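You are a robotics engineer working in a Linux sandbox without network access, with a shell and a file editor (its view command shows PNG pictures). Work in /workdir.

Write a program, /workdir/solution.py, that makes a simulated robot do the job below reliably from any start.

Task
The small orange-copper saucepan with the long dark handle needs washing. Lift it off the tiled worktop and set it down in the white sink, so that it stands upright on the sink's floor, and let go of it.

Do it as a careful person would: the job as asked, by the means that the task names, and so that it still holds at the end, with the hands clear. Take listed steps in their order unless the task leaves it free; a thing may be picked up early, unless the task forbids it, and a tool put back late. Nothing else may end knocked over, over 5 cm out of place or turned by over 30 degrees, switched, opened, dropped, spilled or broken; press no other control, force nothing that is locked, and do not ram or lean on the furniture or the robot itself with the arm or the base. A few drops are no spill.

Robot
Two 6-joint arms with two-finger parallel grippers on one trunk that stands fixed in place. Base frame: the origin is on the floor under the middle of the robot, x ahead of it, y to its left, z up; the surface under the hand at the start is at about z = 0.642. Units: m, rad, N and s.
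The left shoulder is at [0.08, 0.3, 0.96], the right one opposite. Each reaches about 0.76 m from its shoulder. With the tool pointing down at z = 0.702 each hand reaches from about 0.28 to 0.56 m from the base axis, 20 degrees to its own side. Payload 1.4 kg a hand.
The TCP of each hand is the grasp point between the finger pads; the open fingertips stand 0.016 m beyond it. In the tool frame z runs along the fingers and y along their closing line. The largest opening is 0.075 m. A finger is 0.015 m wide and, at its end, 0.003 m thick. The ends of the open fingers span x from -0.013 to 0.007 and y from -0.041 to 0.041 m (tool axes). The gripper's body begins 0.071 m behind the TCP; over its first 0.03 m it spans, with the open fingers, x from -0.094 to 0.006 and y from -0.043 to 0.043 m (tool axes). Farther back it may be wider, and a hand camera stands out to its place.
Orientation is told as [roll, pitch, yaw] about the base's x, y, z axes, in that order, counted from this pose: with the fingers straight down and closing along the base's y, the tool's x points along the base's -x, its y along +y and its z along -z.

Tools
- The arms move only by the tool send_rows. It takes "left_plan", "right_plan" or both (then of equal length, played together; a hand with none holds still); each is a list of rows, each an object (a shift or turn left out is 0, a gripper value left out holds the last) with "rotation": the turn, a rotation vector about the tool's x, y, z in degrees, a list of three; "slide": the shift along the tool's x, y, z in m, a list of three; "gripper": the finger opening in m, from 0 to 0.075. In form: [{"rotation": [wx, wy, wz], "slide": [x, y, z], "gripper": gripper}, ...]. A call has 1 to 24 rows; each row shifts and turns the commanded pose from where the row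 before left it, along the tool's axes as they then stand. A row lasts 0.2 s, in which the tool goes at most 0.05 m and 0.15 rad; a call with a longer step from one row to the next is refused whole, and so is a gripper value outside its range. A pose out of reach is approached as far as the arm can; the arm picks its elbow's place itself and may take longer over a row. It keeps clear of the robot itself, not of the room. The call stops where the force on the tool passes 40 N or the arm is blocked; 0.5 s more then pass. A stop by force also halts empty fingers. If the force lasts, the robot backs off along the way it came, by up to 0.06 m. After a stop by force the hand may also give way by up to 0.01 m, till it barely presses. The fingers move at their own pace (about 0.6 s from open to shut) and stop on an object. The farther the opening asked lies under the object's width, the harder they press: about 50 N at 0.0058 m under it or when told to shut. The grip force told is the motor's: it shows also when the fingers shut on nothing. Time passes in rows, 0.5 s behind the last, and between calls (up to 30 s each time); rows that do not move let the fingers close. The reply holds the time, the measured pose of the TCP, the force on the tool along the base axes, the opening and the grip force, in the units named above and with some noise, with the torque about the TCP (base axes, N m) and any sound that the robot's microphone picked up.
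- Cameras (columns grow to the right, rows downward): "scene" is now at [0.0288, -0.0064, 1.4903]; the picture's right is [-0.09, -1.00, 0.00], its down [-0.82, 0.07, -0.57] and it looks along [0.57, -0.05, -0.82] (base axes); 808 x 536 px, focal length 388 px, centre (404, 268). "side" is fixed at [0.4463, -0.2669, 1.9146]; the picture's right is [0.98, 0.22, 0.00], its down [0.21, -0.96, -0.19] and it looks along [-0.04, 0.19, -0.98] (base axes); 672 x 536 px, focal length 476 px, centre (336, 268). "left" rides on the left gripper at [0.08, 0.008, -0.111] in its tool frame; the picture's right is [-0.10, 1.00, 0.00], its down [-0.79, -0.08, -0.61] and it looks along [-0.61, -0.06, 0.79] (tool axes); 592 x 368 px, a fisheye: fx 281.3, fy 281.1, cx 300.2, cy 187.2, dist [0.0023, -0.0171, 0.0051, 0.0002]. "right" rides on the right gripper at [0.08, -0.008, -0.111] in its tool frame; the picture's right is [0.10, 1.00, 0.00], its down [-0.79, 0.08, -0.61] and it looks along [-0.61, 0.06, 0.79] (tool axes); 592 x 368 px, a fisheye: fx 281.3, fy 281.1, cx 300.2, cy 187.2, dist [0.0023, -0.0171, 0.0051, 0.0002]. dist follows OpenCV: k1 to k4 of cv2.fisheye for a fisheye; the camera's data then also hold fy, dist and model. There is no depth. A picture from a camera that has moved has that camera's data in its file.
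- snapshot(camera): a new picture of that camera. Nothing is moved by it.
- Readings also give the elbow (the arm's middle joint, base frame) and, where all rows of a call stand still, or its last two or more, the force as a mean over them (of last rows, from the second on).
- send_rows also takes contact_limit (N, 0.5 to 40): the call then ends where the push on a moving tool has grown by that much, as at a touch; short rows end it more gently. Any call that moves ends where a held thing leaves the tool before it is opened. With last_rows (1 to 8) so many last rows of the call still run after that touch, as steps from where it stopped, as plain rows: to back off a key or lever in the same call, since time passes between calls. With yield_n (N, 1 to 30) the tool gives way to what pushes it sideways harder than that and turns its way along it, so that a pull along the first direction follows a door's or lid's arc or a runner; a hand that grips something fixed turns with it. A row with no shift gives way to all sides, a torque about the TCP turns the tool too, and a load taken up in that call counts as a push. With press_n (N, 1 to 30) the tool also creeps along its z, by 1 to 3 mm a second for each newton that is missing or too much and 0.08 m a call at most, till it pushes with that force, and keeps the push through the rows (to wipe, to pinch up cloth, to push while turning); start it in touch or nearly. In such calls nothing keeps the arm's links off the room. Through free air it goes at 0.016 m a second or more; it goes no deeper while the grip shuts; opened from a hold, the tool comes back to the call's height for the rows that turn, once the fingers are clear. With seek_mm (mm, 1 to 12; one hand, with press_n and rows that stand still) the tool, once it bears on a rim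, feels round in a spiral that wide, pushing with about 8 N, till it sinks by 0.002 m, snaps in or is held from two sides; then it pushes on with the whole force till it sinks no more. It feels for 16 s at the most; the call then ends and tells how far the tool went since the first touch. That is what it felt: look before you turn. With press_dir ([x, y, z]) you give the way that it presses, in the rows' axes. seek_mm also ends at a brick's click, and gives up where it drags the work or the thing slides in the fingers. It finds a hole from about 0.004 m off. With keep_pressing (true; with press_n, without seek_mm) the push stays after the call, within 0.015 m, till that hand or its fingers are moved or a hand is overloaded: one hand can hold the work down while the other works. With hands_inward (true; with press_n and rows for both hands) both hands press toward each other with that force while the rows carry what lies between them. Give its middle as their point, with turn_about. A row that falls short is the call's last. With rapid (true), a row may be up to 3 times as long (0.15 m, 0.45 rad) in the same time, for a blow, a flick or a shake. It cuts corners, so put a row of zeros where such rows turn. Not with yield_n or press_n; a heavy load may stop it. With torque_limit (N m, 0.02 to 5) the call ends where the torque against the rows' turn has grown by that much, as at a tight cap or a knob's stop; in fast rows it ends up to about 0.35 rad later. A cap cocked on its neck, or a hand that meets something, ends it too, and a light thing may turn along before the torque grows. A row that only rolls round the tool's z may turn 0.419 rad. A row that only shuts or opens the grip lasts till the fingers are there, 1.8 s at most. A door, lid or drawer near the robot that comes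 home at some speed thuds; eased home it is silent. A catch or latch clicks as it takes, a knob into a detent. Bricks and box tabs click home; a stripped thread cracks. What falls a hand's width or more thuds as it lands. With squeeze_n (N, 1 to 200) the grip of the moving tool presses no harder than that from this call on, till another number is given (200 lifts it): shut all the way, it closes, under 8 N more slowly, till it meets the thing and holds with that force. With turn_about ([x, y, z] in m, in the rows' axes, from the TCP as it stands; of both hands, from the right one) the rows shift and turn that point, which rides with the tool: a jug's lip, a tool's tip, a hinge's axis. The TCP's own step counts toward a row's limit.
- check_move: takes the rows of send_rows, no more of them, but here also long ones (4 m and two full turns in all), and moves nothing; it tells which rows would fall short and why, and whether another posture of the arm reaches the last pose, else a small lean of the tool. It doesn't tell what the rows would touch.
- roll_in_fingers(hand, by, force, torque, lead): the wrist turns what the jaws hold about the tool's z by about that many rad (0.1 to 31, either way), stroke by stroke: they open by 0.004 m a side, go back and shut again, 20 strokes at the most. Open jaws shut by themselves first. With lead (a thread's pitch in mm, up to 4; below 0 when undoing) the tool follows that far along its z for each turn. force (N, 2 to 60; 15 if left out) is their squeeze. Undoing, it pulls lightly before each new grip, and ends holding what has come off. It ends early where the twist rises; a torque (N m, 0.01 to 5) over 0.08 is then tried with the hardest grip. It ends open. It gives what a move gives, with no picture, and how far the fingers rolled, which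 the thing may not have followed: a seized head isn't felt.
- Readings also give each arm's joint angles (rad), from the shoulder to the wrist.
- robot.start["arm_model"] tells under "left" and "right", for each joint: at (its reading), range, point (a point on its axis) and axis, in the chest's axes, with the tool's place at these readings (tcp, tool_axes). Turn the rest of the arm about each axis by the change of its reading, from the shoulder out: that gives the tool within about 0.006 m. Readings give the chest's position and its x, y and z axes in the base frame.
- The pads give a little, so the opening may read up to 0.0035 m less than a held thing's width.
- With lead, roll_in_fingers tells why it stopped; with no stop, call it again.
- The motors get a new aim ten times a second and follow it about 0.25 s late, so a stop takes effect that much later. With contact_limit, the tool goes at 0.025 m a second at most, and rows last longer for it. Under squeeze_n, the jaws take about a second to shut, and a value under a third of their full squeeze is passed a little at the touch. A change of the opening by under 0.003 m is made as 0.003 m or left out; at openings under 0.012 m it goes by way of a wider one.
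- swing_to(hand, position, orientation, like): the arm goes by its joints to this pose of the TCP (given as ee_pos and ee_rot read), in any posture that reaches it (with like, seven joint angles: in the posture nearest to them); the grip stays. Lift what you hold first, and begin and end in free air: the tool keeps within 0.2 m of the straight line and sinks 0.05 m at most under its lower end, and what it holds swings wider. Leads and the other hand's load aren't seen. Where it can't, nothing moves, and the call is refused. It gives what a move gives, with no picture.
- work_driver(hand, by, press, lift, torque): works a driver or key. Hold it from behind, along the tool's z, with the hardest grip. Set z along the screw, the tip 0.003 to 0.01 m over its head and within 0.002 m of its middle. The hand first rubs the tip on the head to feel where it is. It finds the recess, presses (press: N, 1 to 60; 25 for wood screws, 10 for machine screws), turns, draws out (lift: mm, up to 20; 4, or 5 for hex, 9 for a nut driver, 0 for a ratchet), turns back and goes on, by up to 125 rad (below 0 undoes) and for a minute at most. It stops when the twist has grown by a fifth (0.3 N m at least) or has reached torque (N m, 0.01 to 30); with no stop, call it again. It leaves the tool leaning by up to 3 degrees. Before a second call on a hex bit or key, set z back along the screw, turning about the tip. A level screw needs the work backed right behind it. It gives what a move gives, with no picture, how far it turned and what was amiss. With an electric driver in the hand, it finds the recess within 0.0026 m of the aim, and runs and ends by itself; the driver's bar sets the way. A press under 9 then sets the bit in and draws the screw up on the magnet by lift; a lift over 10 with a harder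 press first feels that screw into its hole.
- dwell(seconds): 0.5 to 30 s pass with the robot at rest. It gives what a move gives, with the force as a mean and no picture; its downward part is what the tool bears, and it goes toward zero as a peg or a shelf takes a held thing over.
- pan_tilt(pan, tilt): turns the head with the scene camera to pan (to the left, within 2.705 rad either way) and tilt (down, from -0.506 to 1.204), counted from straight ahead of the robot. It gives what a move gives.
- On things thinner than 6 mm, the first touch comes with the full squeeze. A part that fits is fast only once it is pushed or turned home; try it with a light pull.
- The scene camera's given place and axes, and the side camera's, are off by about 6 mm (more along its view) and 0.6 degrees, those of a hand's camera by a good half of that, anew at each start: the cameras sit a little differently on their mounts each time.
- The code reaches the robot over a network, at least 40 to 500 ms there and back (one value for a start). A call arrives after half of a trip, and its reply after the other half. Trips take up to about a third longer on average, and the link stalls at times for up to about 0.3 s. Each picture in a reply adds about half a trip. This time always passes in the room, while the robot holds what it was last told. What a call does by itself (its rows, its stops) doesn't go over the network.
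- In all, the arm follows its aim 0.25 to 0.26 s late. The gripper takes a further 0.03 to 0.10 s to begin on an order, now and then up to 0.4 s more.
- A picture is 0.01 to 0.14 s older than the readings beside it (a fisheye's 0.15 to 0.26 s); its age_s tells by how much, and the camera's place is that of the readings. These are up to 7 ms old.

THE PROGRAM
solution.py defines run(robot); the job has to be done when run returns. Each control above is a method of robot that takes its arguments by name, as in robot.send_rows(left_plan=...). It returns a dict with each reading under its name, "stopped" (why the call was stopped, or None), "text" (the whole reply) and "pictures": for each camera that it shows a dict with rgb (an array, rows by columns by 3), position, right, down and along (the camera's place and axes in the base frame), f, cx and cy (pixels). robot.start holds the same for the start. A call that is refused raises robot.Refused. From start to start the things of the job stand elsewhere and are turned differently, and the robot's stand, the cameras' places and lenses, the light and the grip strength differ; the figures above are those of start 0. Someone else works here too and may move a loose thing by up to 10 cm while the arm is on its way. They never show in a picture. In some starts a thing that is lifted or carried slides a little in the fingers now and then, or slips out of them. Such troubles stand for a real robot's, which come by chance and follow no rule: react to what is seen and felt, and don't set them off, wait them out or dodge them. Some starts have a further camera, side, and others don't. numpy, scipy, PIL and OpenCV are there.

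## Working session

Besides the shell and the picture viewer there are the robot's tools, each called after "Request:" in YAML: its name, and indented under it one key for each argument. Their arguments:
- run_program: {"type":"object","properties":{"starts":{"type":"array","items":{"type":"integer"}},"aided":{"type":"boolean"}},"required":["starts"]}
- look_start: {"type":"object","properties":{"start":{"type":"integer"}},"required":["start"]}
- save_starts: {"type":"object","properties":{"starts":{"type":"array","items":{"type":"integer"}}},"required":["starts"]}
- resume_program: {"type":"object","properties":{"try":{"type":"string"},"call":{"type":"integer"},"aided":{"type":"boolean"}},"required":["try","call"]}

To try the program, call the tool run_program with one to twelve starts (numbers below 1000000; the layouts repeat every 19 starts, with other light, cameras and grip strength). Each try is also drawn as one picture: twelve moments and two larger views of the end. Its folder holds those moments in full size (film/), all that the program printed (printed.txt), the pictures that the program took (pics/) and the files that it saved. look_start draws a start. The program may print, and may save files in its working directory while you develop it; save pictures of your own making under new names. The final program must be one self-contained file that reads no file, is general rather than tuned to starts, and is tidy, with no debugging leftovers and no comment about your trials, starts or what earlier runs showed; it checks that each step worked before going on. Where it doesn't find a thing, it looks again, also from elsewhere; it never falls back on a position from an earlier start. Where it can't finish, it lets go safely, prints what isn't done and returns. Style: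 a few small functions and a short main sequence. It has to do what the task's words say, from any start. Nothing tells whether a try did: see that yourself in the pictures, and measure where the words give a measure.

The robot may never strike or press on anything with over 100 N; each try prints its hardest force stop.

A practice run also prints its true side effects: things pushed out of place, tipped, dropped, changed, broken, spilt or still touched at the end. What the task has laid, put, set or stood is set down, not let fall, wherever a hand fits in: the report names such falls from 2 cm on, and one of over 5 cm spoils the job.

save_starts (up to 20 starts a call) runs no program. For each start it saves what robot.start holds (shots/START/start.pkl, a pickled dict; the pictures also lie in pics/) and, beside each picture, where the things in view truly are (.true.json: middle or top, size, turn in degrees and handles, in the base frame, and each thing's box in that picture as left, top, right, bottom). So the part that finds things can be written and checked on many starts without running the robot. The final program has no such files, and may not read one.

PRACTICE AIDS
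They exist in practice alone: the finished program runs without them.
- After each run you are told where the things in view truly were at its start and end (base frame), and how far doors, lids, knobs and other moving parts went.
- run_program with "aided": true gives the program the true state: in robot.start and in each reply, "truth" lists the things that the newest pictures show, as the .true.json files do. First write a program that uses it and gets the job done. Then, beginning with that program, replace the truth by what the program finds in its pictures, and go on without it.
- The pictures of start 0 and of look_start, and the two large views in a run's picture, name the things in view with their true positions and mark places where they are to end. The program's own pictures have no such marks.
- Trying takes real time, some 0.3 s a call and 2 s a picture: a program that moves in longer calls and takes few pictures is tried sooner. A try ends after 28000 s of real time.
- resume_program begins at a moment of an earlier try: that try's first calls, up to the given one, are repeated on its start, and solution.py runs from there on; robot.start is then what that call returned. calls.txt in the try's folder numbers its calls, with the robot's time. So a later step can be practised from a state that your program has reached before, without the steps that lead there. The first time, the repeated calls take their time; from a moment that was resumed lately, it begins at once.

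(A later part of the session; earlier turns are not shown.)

View /workdir/pics/m0.png

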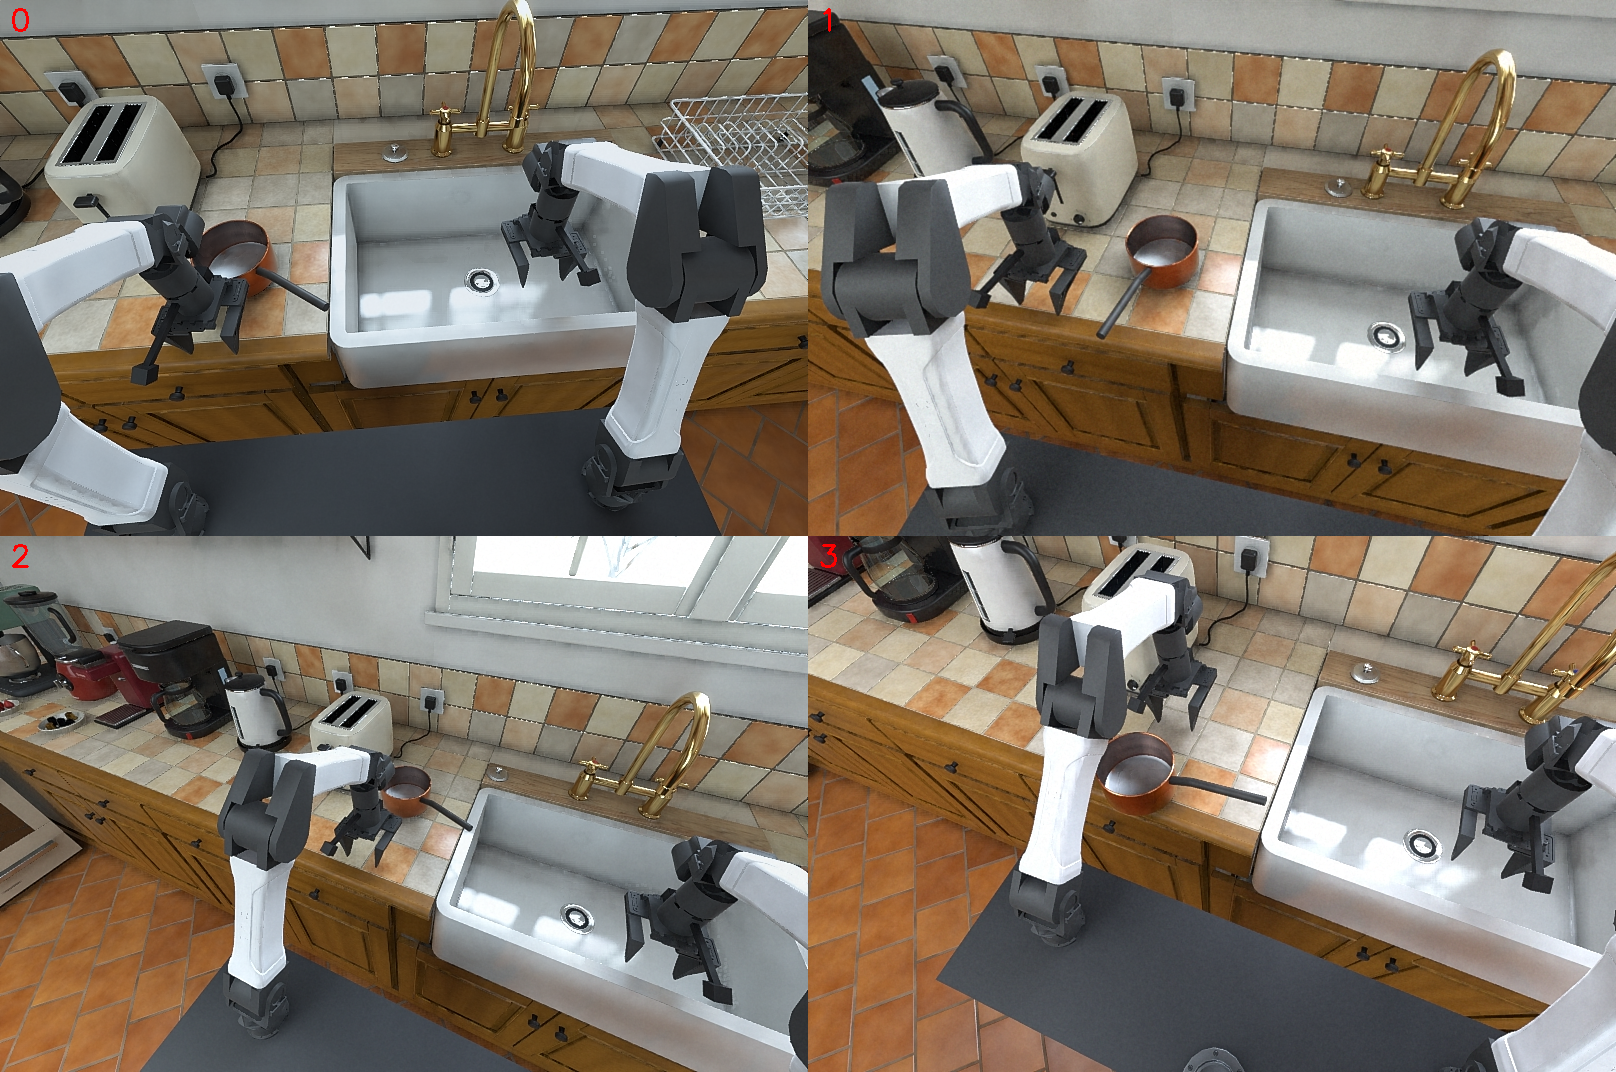

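View /workdir/pics/m1.png

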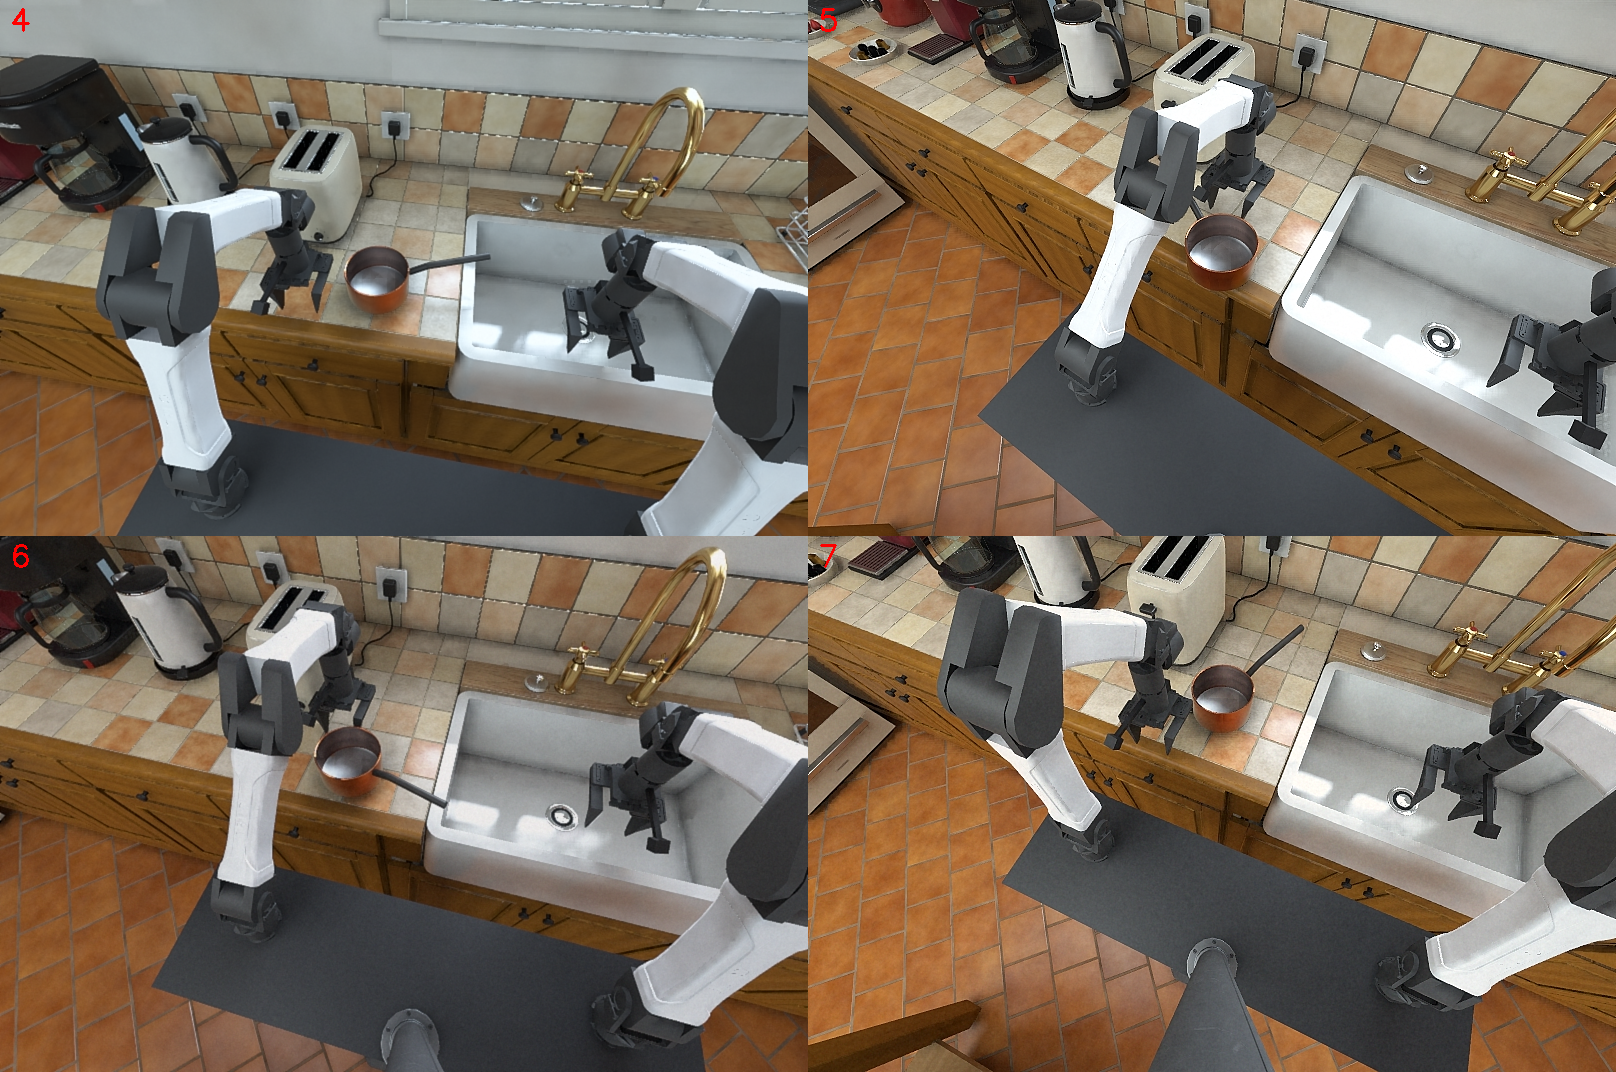

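View /workdir/pics/m2.png

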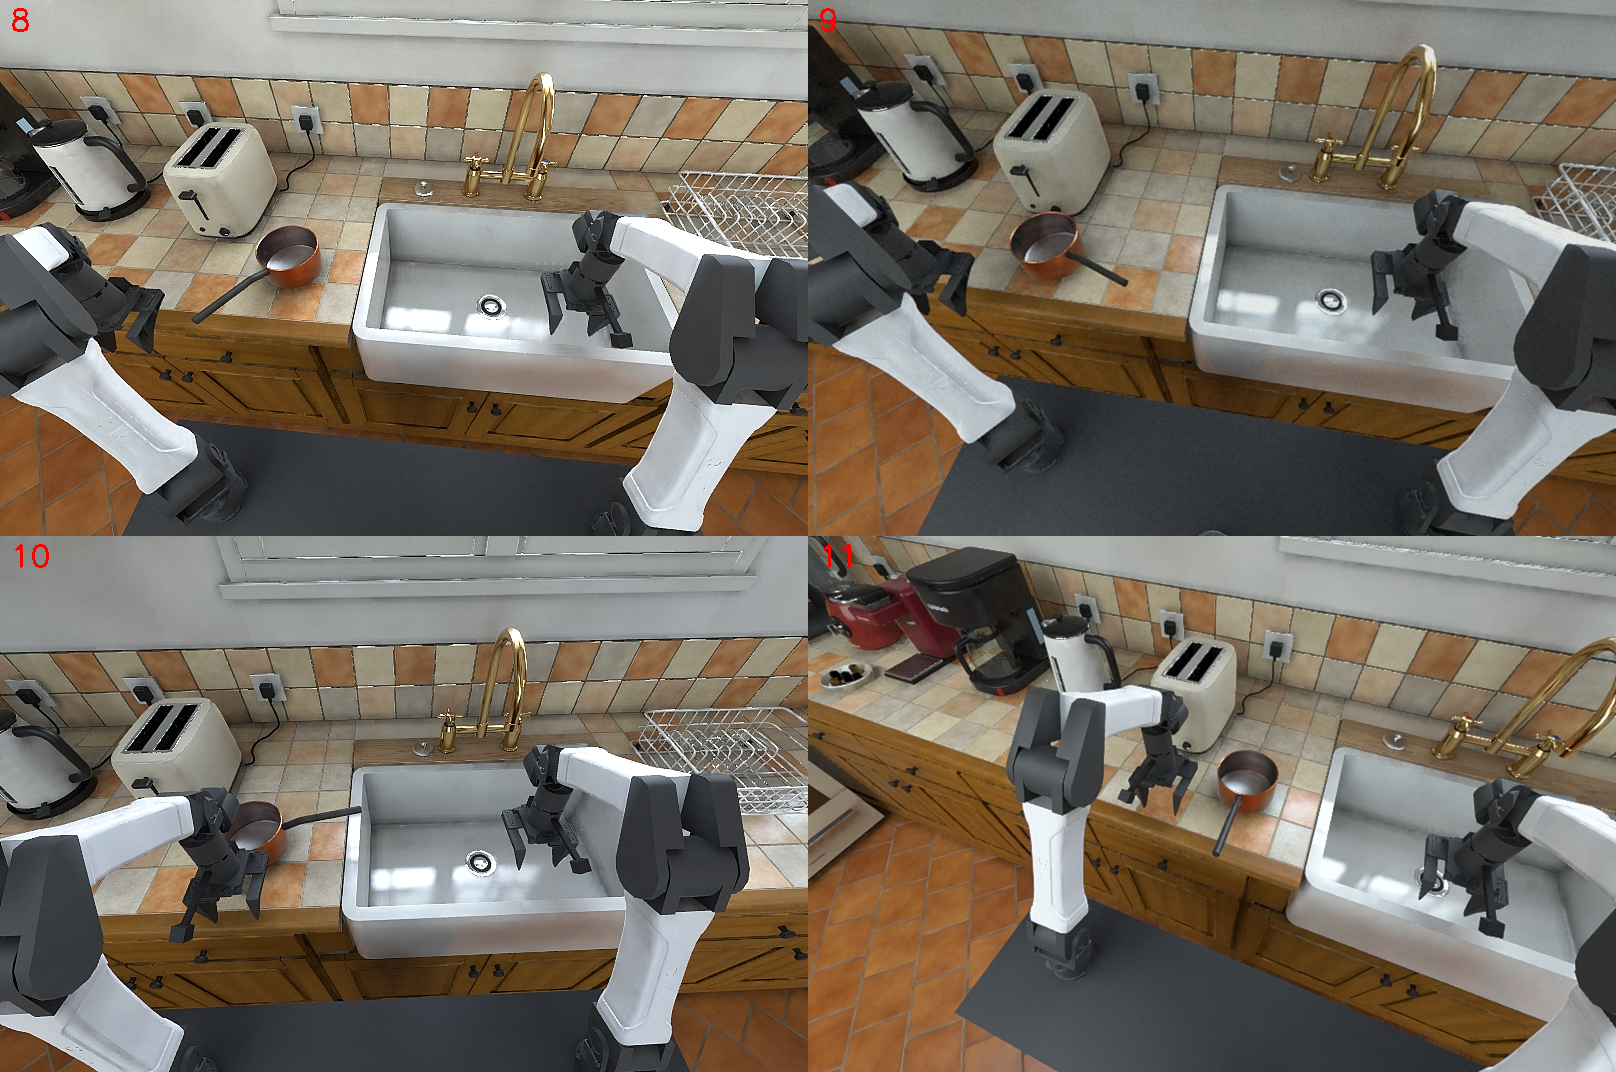

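View /workdir/pics/m3.png

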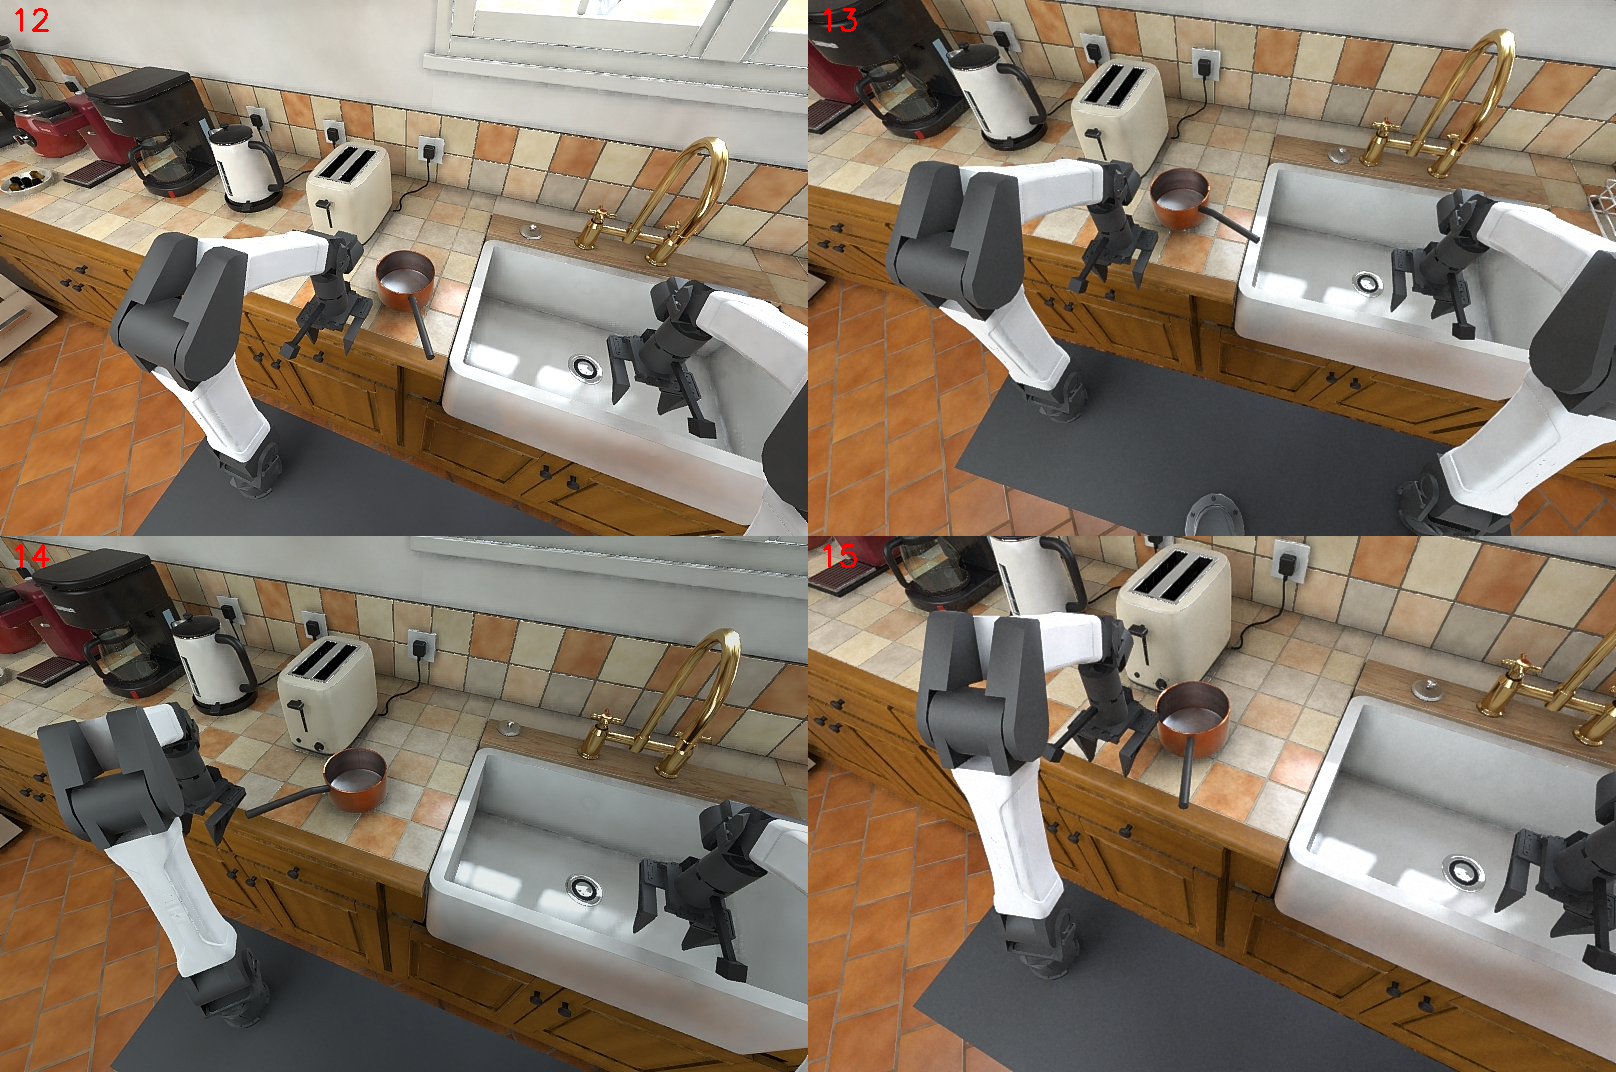

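View /workdir/pics/m4.png

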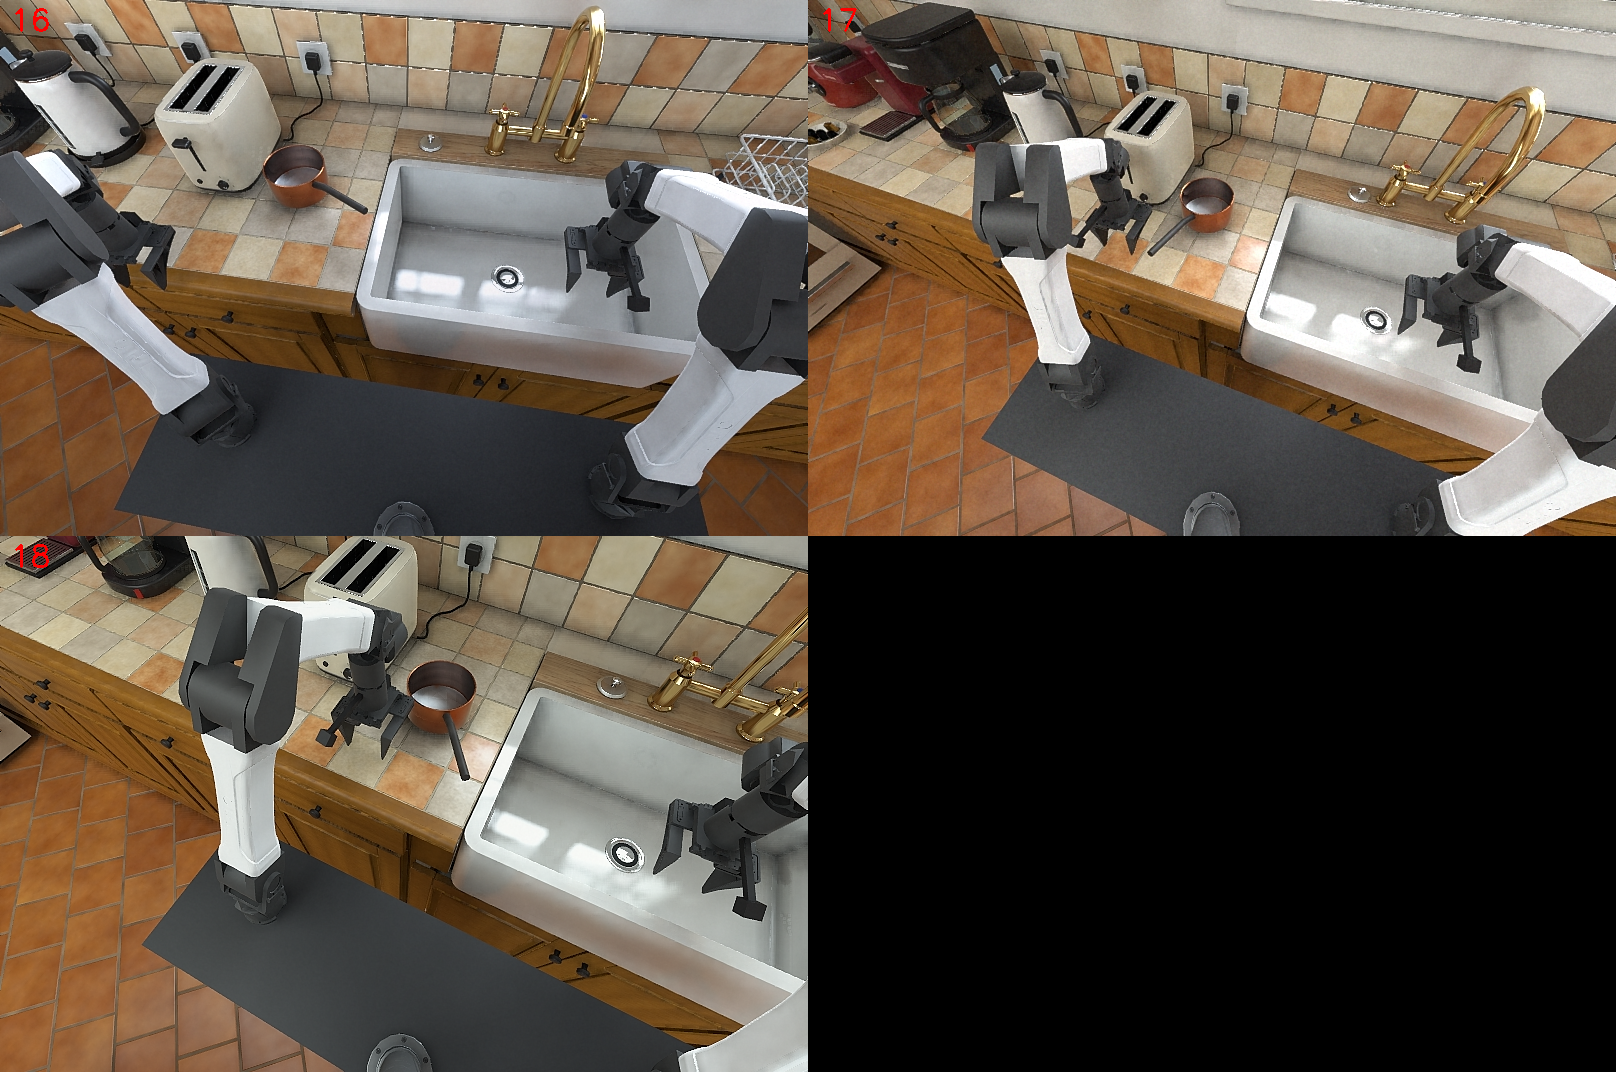

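```bash
cd /workdir; python3 -c "
import pickle, numpy as np, json, cv2,glob
for i in range(19):
    T={}
    for f in glob.glob(f'shots/{i}/pics/*.true.json'):
        for t in json.load(open(f))['things']: T[t['name']]=t
    p=T['small copper saucepan']; s=T['kitchen sink inside']
    print(i,p['centre'],p['size'],p['yaw'],p['foot_top_z'],p['handles'],'|',s['top'],s['size'],s['yaw'],'|',T.get('second tap spout',{}).get('handles'),T.get('toaster',{}).get('centre'), [n for n in T if not any(k in n for k in ['toaster','tap','saucepan','sink inside'])])
"
```

```text
0 [0.424, 0.213, 0.915] [0.311, 0.14, 0.111] -130.0 [0.86, 0.971] [[0.363, 0.141, 0.952]] | [0.518, -0.25, 0.642] [0.648, 0.376] -90.0 | [[0.605, -0.25, 1.106]] [0.682, 0.5, 0.955] ['odds and ends drawer']
1 [0.452, 0.223, 0.915] [0.311, 0.14, 0.111] 175.0 [0.86, 0.971] [[0.357, 0.232, 0.952]] | [0.568, -0.3, 0.642] [0.648, 0.376] -90.0 | None [0.732, 0.45, 0.955] ['odds and ends drawer', 'kettle switch']
2 [0.591, 0.215, 0.915] [0.311, 0.14, 0.111] -120.0 [0.86, 0.971] [[0.544, 0.133, 0.952]] | [0.568, -0.25, 0.642] [0.648, 0.376] -90.0 | None [0.732, 0.5, 0.955] ['odds and ends drawer']
3 [0.338, 0.217, 0.915] [0.311, 0.14, 0.111] -92.0 [0.86, 0.971] [[0.335, 0.123, 0.952]] | [0.518, -0.3, 0.642] [0.648, 0.376] -90.0 | [[0.605, -0.3, 1.106]] [0.682, 0.45, 0.955] ['odds and ends drawer']
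4 [0.503, 0.062, 0.915] [0.311, 0.14, 0.111] -77.0 [0.86, 0.971] [[0.524, -0.03, 0.952]] | [0.568, -0.4, 0.642] [0.648, 0.376] -90.0 | None [0.732, 0.35, 0.955] ['odds and ends drawer', 'kettle switch']
5 [0.422, 0.324, 0.915] [0.311, 0.14, 0.111] 63.0 [0.86, 0.971] [[0.464, 0.409, 0.952]] | [0.568, -0.25, 0.642] [0.648, 0.376] -90.0 | None [0.732, 0.5, 0.955] ['odds and ends drawer']
6 [0.378, 0.168, 0.915] [0.311, 0.14, 0.111] -113.0 [0.86, 0.971] [[0.341, 0.08, 0.952]] | [0.518, -0.3, 0.642] [0.648, 0.376] -90.0 | [[0.605, -0.3, 1.106]] [0.682, 0.45, 0.955] ['odds and ends drawer', 'plug']
7 [0.548, 0.159, 0.915] [0.311, 0.14, 0.111] -27.0 [0.86, 0.971] [[0.632, 0.117, 0.952]] | [0.518, -0.35, 0.642] [0.648, 0.376] -90.0 | [[0.605, -0.35, 1.106]] [0.682, 0.4, 0.955] ['odds and ends drawer', 'plug']
8 [0.447, 0.36, 0.915] [0.311, 0.14, 0.111] 157.0 [0.86, 0.971] [[0.36, 0.398, 0.952]] | [0.568, -0.2, 0.642] [0.648, 0.376] -90.0 | None None ['odds and ends drawer', 'kettle switch']
9 [0.398, 0.359, 0.915] [0.311, 0.14, 0.111] -115.0 [0.86, 0.971] [[0.358, 0.273, 0.952]] | [0.518, -0.25, 0.642] [0.648, 0.376] -90.0 | [[0.605, -0.25, 1.106]] [0.682, 0.5, 0.955] ['odds and ends drawer', 'kettle switch', 'tea towel drawer']
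10 [0.488, 0.219, 0.915] [0.311, 0.14, 0.111] -87.0 [0.86, 0.971] [[0.492, 0.125, 0.952]] | [0.518, -0.25, 0.642] [0.648, 0.376] -90.0 | [[0.605, -0.25, 1.106]] [0.682, 0.5, 0.955] ['odds and ends drawer', 'plug']
11 [0.447, 0.133, 0.915] [0.311, 0.14, 0.111] -177.0 [0.86, 0.971] [[0.353, 0.127, 0.952]] | [0.568, -0.4, 0.642] [0.648, 0.376] -90.0 | None [0.732, 0.35, 0.955] ['odds and ends drawer', 'kettle switch']
12 [0.445, 0.165, 0.915] [0.311, 0.14, 0.111] -149.0 [0.86, 0.971] [[0.364, 0.115, 0.952]] | [0.568, -0.3, 0.642] [0.648, 0.376] -90.0 | [[0.655, -0.3, 1.106]] None ['odds and ends drawer']
13 [0.505, 0.167, 0.915] [0.311, 0.14, 0.111] -121.0 [0.86, 0.971] [[0.456, 0.085, 0.952]] | [0.568, -0.3, 0.642] [0.648, 0.376] -90.0 | None None ['odds and ends drawer']
14 [0.448, 0.374, 0.915] [0.311, 0.14, 0.111] 150.0 [0.86, 0.971] [[0.366, 0.421, 0.952]] | [0.568, -0.25, 0.642] [0.648, 0.376] -90.0 | None None ['odds and ends drawer', 'kettle switch']
15 [0.451, 0.278, 0.915] [0.311, 0.14, 0.111] -156.0 [0.86, 0.971] [[0.364, 0.239, 0.952]] | [0.568, -0.3, 0.642] [0.648, 0.376] -90.0 | None [0.732, 0.45, 0.955] ['odds and ends drawer', 'kettle switch']
16 [0.546, 0.284, 0.915] [0.311, 0.14, 0.111] -124.0 [0.86, 0.971] [[0.493, 0.205, 0.952]] | [0.518, -0.2, 0.642] [0.648, 0.376] -90.0 | [[0.605, -0.2, 1.106]] [0.682, 0.55, 0.955] ['odds and ends drawer', 'kettle switch']
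17 [0.49, 0.26, 0.915] [0.311, 0.14, 0.111] 171.0 [0.86, 0.971] [[0.397, 0.275, 0.952]] | [0.518, -0.3, 0.642] [0.648, 0.376] -90.0 | [[0.605, -0.3, 1.106]] [0.682, 0.45, 0.955] ['odds and ends drawer', 'kettle switch', 'plug']
18 [0.496, 0.169, 0.915] [0.311, 0.14, 0.111] -147.0 [0.86, 0.971] [[0.416, 0.118, 0.952]] | [0.518, -0.3, 0.642] [0.648, 0.376] -90.0 | [[0.605, -0.3, 1.106]] [0.682, 0.45, 0.955] ['odds and ends drawer', 'plug']
```

```bash
cd /workdir; mkdir -p dev; cat > dev/common.py <<'E'
import pickle, json, glob, numpy as np, cv2
def load(i): return pickle.load(open(f'/workdir/shots/{i}/start.pkl','rb'))
def truth(i):
    T={}
    for f in glob.glob(f'/workdir/shots/{i}/pics/*.true.json'):
        for t in json.load(open(f))['things']: T[t['name']]=t
    return T
def pan_true(p):
    a=np.radians(p['yaw']); d=np.array([np.cos(a),np.sin(a)])
    return np.array(p['centre'][:2])-0.0855*d, a
def proj(c,P):
    P=np.asarray(P,float)-np.asarray(c['position'])
    x,y,z=P@np.asarray(c['right']),P@np.asarray(c['down']),P@np.asarray(c['along'])
    if c.get('model')=='fisheye':
        r=np.hypot(x,y)+1e-12; t=np.arctan2(r,z); k=c['dist']
        td=t*(1+k[0]*t**2+k[1]*t**4+k[2]*t**6+k[3]*t**8)
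        return np.stack([c['cx']+c['f']*td*x/r,c['cy']+c['fy']*td*y/r],-1)
    return np.stack([c['cx']+c['f']*x/z,c['cy']+c['f']*y/z],-1)
E
cd dev; python3 -c "
from common import *
ims=[]
for i,cam in [(4,'scene'),(3,'scene'),(15,'scene'),(14,'scene'),(4,'side'),(3,'side'),(15,'side'),(14,'side')]:
    s=load(i); c=s['pictures'][cam]; p=truth(i)['small copper saucepan']
    u=proj(c,p['centre']); M=np.array([[2.2,0,200-2.2*u[0]],[0,2.2,200-2.2*u[1]]])
    ims.append(cv2.warpAffine(c['rgb'][:,:,::-1].copy(),M,(400,400),flags=cv2.INTER_CUBIC))
cv2.imwrite('../pics/z.png',np.vstack([np.hstack(ims[:4]),np.hstack(ims[4:])]))
for i in range(19):
    s=load(i); print(i,s['pictures']['scene']['position'],s['pictures']['side']['position'],s['pictures']['side']['along'])
"
```

```text
0 [ 0.0288 -0.0064  1.4903] [ 0.4463 -0.2669  1.9146] [-0.0419  0.1891 -0.9811]
1 [0.0331 0.0162 1.4975] [ 0.5587 -0.2738  1.9484] [-0.0696  0.1932 -0.9787]
2 [0.0322 0.0346 1.505 ] [ 0.32   -0.0587  1.9156] [ 0.1802  0.1534 -0.9716]
3 [0.0188 0.0259 1.4846] [ 0.3611 -0.019   1.9329] [-0.0964  0.0551 -0.9938]
4 [0.0332 0.014  1.4971] [ 0.4642 -0.1463  1.956 ] [-0.024  -0.022  -0.9995]
5 [0.0167 0.0391 1.4889] [ 0.2768 -0.0703  1.9548] [ 0.0898  0.1915 -0.9774]
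6 [0.022  0.0172 1.485 ] [ 0.1265 -0.1432  1.8818] [ 0.235   0.2314 -0.944 ]
7 [0.0089 0.0231 1.4758] [ 0.4752 -0.339   1.933 ] [-0.0878  0.1771 -0.9803]
8 [0.0331 0.0075 1.4958] [0.3872 0.0426 1.9873] [ 0.0379  0.1082 -0.9934]
9 [0.0276 0.0115 1.4896] [ 0.2635 -0.0496  2.0013] [ 0.0739  0.1765 -0.9815]
10 [ 0.0356 -0.0033  1.4989] [0.0728 0.0507 2.2143] [ 0.2599 -0.0034 -0.9656]
11 [0.0264 0.0287 1.4939] [ 0.464  -0.4418  2.2902] [-0.0219  0.1543 -0.9878]
12 [0.0319 0.0295 1.5014] [ 0.5188 -0.302   1.9071] [-0.0429  0.1814 -0.9825]
13 [0.0232 0.0179 1.4864] [ 0.2    -0.0054  1.8738] [ 0.2927  0.03   -0.9557]
14 [0.029  0.0295 1.4974] [ 0.392  -0.0339  2.0038] [ 0.0178  0.0958 -0.9952]
15 [0.0207 0.0318 1.489 ] [ 0.668  -0.2298  1.9431] [-0.2754  0.1932 -0.9417]
16 [0.0251 0.0105 1.4868] [ 0.3327 -0.2097  2.3221] [ 0.0052  0.1995 -0.9799]
17 [0.0228 0.026  1.4885] [0.2308 0.0683 1.924 ] [ 0.2055 -0.0092 -0.9786]
18 [0.0151 0.0304 1.4832] [ 0.5354 -0.4873  1.8727] [-0.0478  0.3399 -0.9392]
```

View /workdir/pics/z.png

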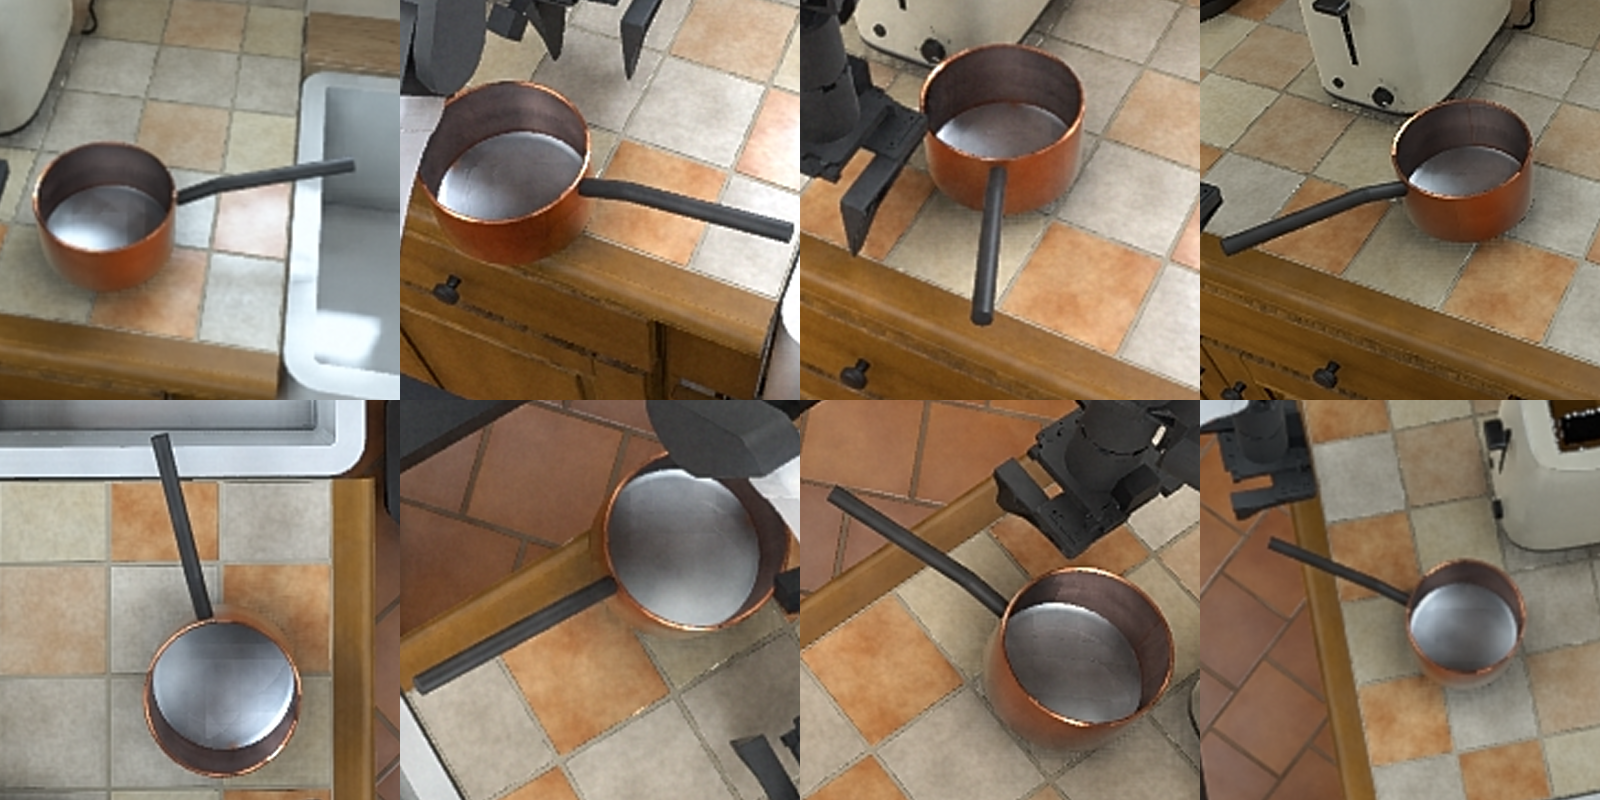

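```bash
cd /workdir/dev; python3 -c "
from common import *
ims=[]
for i,cam in [(4,'scene'),(3,'scene'),(15,'scene'),(14,'scene'),(1,'scene'),(7,'scene'),(16,'scene'),(8,'scene')]:
    s=load(i); c=s['pictures'][cam]; p=truth(i)['small copper saucepan']
    u=proj(c,p['centre']); S=2.4; M=np.array([[S,0,200-S*u[0]],[0,S,200-S*u[1]]])
    im=cv2.warpAffine(c['rgb'][:,:,::-1].copy(),M,(400,400),flags=cv2.INTER_CUBIC)
    b,a=pan_true(p); t=np.linspace(0,2*np.pi,40); d=np.array([np.cos(a),np.sin(a)])
    P=np.vstack([np.c_[b[0]+.07*np.cos(t),b[1]+.07*np.sin(t),0*t+z] for z in (0.86,0.94)]+[[[*(b+r*d),z] for r,z in [(.07,.925),(.09,.936),(.11,.946),(.18,.955),(.24,.964)]]])
    for q in proj(c,P): cv2.circle(im,tuple(int(v) for v in M@[*q,1]),1,(0,255,0),-1)
    ims.append(im)
cv2.imwrite('../pics/z.png',np.vstack([np.hstack(ims[:4]),np.hstack(ims[4:])]))
"
cat > /workdir/dev/lib0.py <<'E'
import numpy as np
from scipy.spatial.transform import Rotation as Rot
R0=np.diag([-1.,1,-1])
def pose(r,h): return np.array(r[h+'_ee_pos']), Rot.from_euler('xyz',r[h+'_ee_rot']).as_matrix()@R0
def down(yaw): return Rot.from_euler('z',yaw).as_matrix()@R0
class Arm:
    def __init__(s,robot,h):
        s.robot,s.h=robot,h; s.r=robot.start; s.p,s.R=pose(s.r,h)
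    def go(s,p,R=None,step=.03,turn=.12,grip=None,hold=0,**kw):
        R=s.R if R is None else R; p=np.array(p,float)
        w=Rot.from_matrix(s.R.T@R).as_rotvec()
        n=max(1,int(np.ceil(max(np.linalg.norm(p-s.p)/step,np.linalg.norm(w)/turn))))
        rows=[];Rc=s.R
        for k in range(n):
            row={'slide':(Rc.T@(p-s.p)/n).tolist(),'rotation':np.degrees(w/n).tolist()}
            if grip is not None: row['gripper']=grip
            rows.append(row); Rc=Rc@Rot.from_rotvec(w/n).as_matrix()
        rows+=[{'slide':[0,0,0]}]*hold
        for k in range(0,len(rows),24):
            s.r=s.robot.send_rows(**{s.h+'_plan':rows[k:k+24]},**kw)
        s.p,s.R=p,R
        s.show()
        return s.r
    def show(s):
        r=s.r;h=s.h;mp,mR=pose(r,h)
        print('t',r['time_s'],'cmd',s.p.round(4),'err',(mp-s.p).round(4),np.degrees(Rot.from_matrix(mR@s.R.T).as_rotvec()).round(1),'F',r[h+'_contact_force'],'M',r[h+'_moment'],'gap',r[h+'_finger_gap'],r[h+'_gripper_force'],'q',r[h+'_joint angles'],r['stopped'],list(r['pictures']))
def tpan(r):
    t=r['truth']; t=t['things'] if isinstance(t,dict) else t
    for x in t:
        if x['name']=='small copper saucepan': return x
E
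cat dev/lib0.py 2>/dev/null; cd /workdir; cat dev/lib0.py > solution.py; cat >> solution.py <<'E'
def run(robot):
    A=Arm(robot,'left'); p=tpan(robot.start); a=np.radians(p['yaw']); d=np.array([np.cos(a),np.sin(a)])
    b=np.array(p['centre'][:2])-.0855*d
    A.go(A.p+[0,0,.15]); print(A.r['text'])
    # rim grasp on left side
    g=b+[0,.068]
    A.go([*g,1.03],down(0),hold=2)
    A.go([*g,.915],step=.015,hold=2)
    print(tpan(robot.snapshot(camera='scene')))
    A.go(A.p,grip=0.0,hold=3)
    print(tpan(robot.snapshot(camera='scene'))); robot.snapshot(camera='left')
    A.go([*g,1.02],step=.015,hold=3); print(A.r['text'])
    print(tpan(robot.snapshot(camera='scene'))); robot.snapshot(camera='left')
    robot.dwell(seconds=3)
    print(tpan(robot.snapshot(camera='scene')))
    A.go([*g,.925],step=.015,hold=3)
    for k in range(4):
        A.go(A.p-[0,0,.005],hold=3)
    print(tpan(robot.snapshot(camera='scene')))
    A.go(A.p,grip=0.075,hold=3)
    A.go([*g,1.03],step=.015,hold=3)
    p=tpan(robot.snapshot(camera='scene')); print(p); a=np.radians(p['yaw']); d=np.array([np.cos(a),np.sin(a)])
    b=np.array(p['centre'][:2])-.0855*d
    g=b+.11*d
    A.go([*g,1.03],down(a-np.pi),hold=2)
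    A.go([*g,.94],step=.015,hold=2)
    A.go(A.p,grip=0.0,hold=3)
    print(tpan(robot.snapshot(camera='scene'))); robot.snapshot(camera='left')
    A.go([*g,1.04],step=.015,hold=3)
    print(tpan(robot.snapshot(camera='scene'))); robot.snapshot(camera='left')
    robot.dwell(seconds=3)
    print(tpan(robot.snapshot(camera='scene')))
    A.go([*g,.94],step=.015,hold=3)
    A.go(A.p,grip=0.075,hold=3)
    A.go([*g,1.04],step=.015,hold=3)
E
```

```text
(no output)
```

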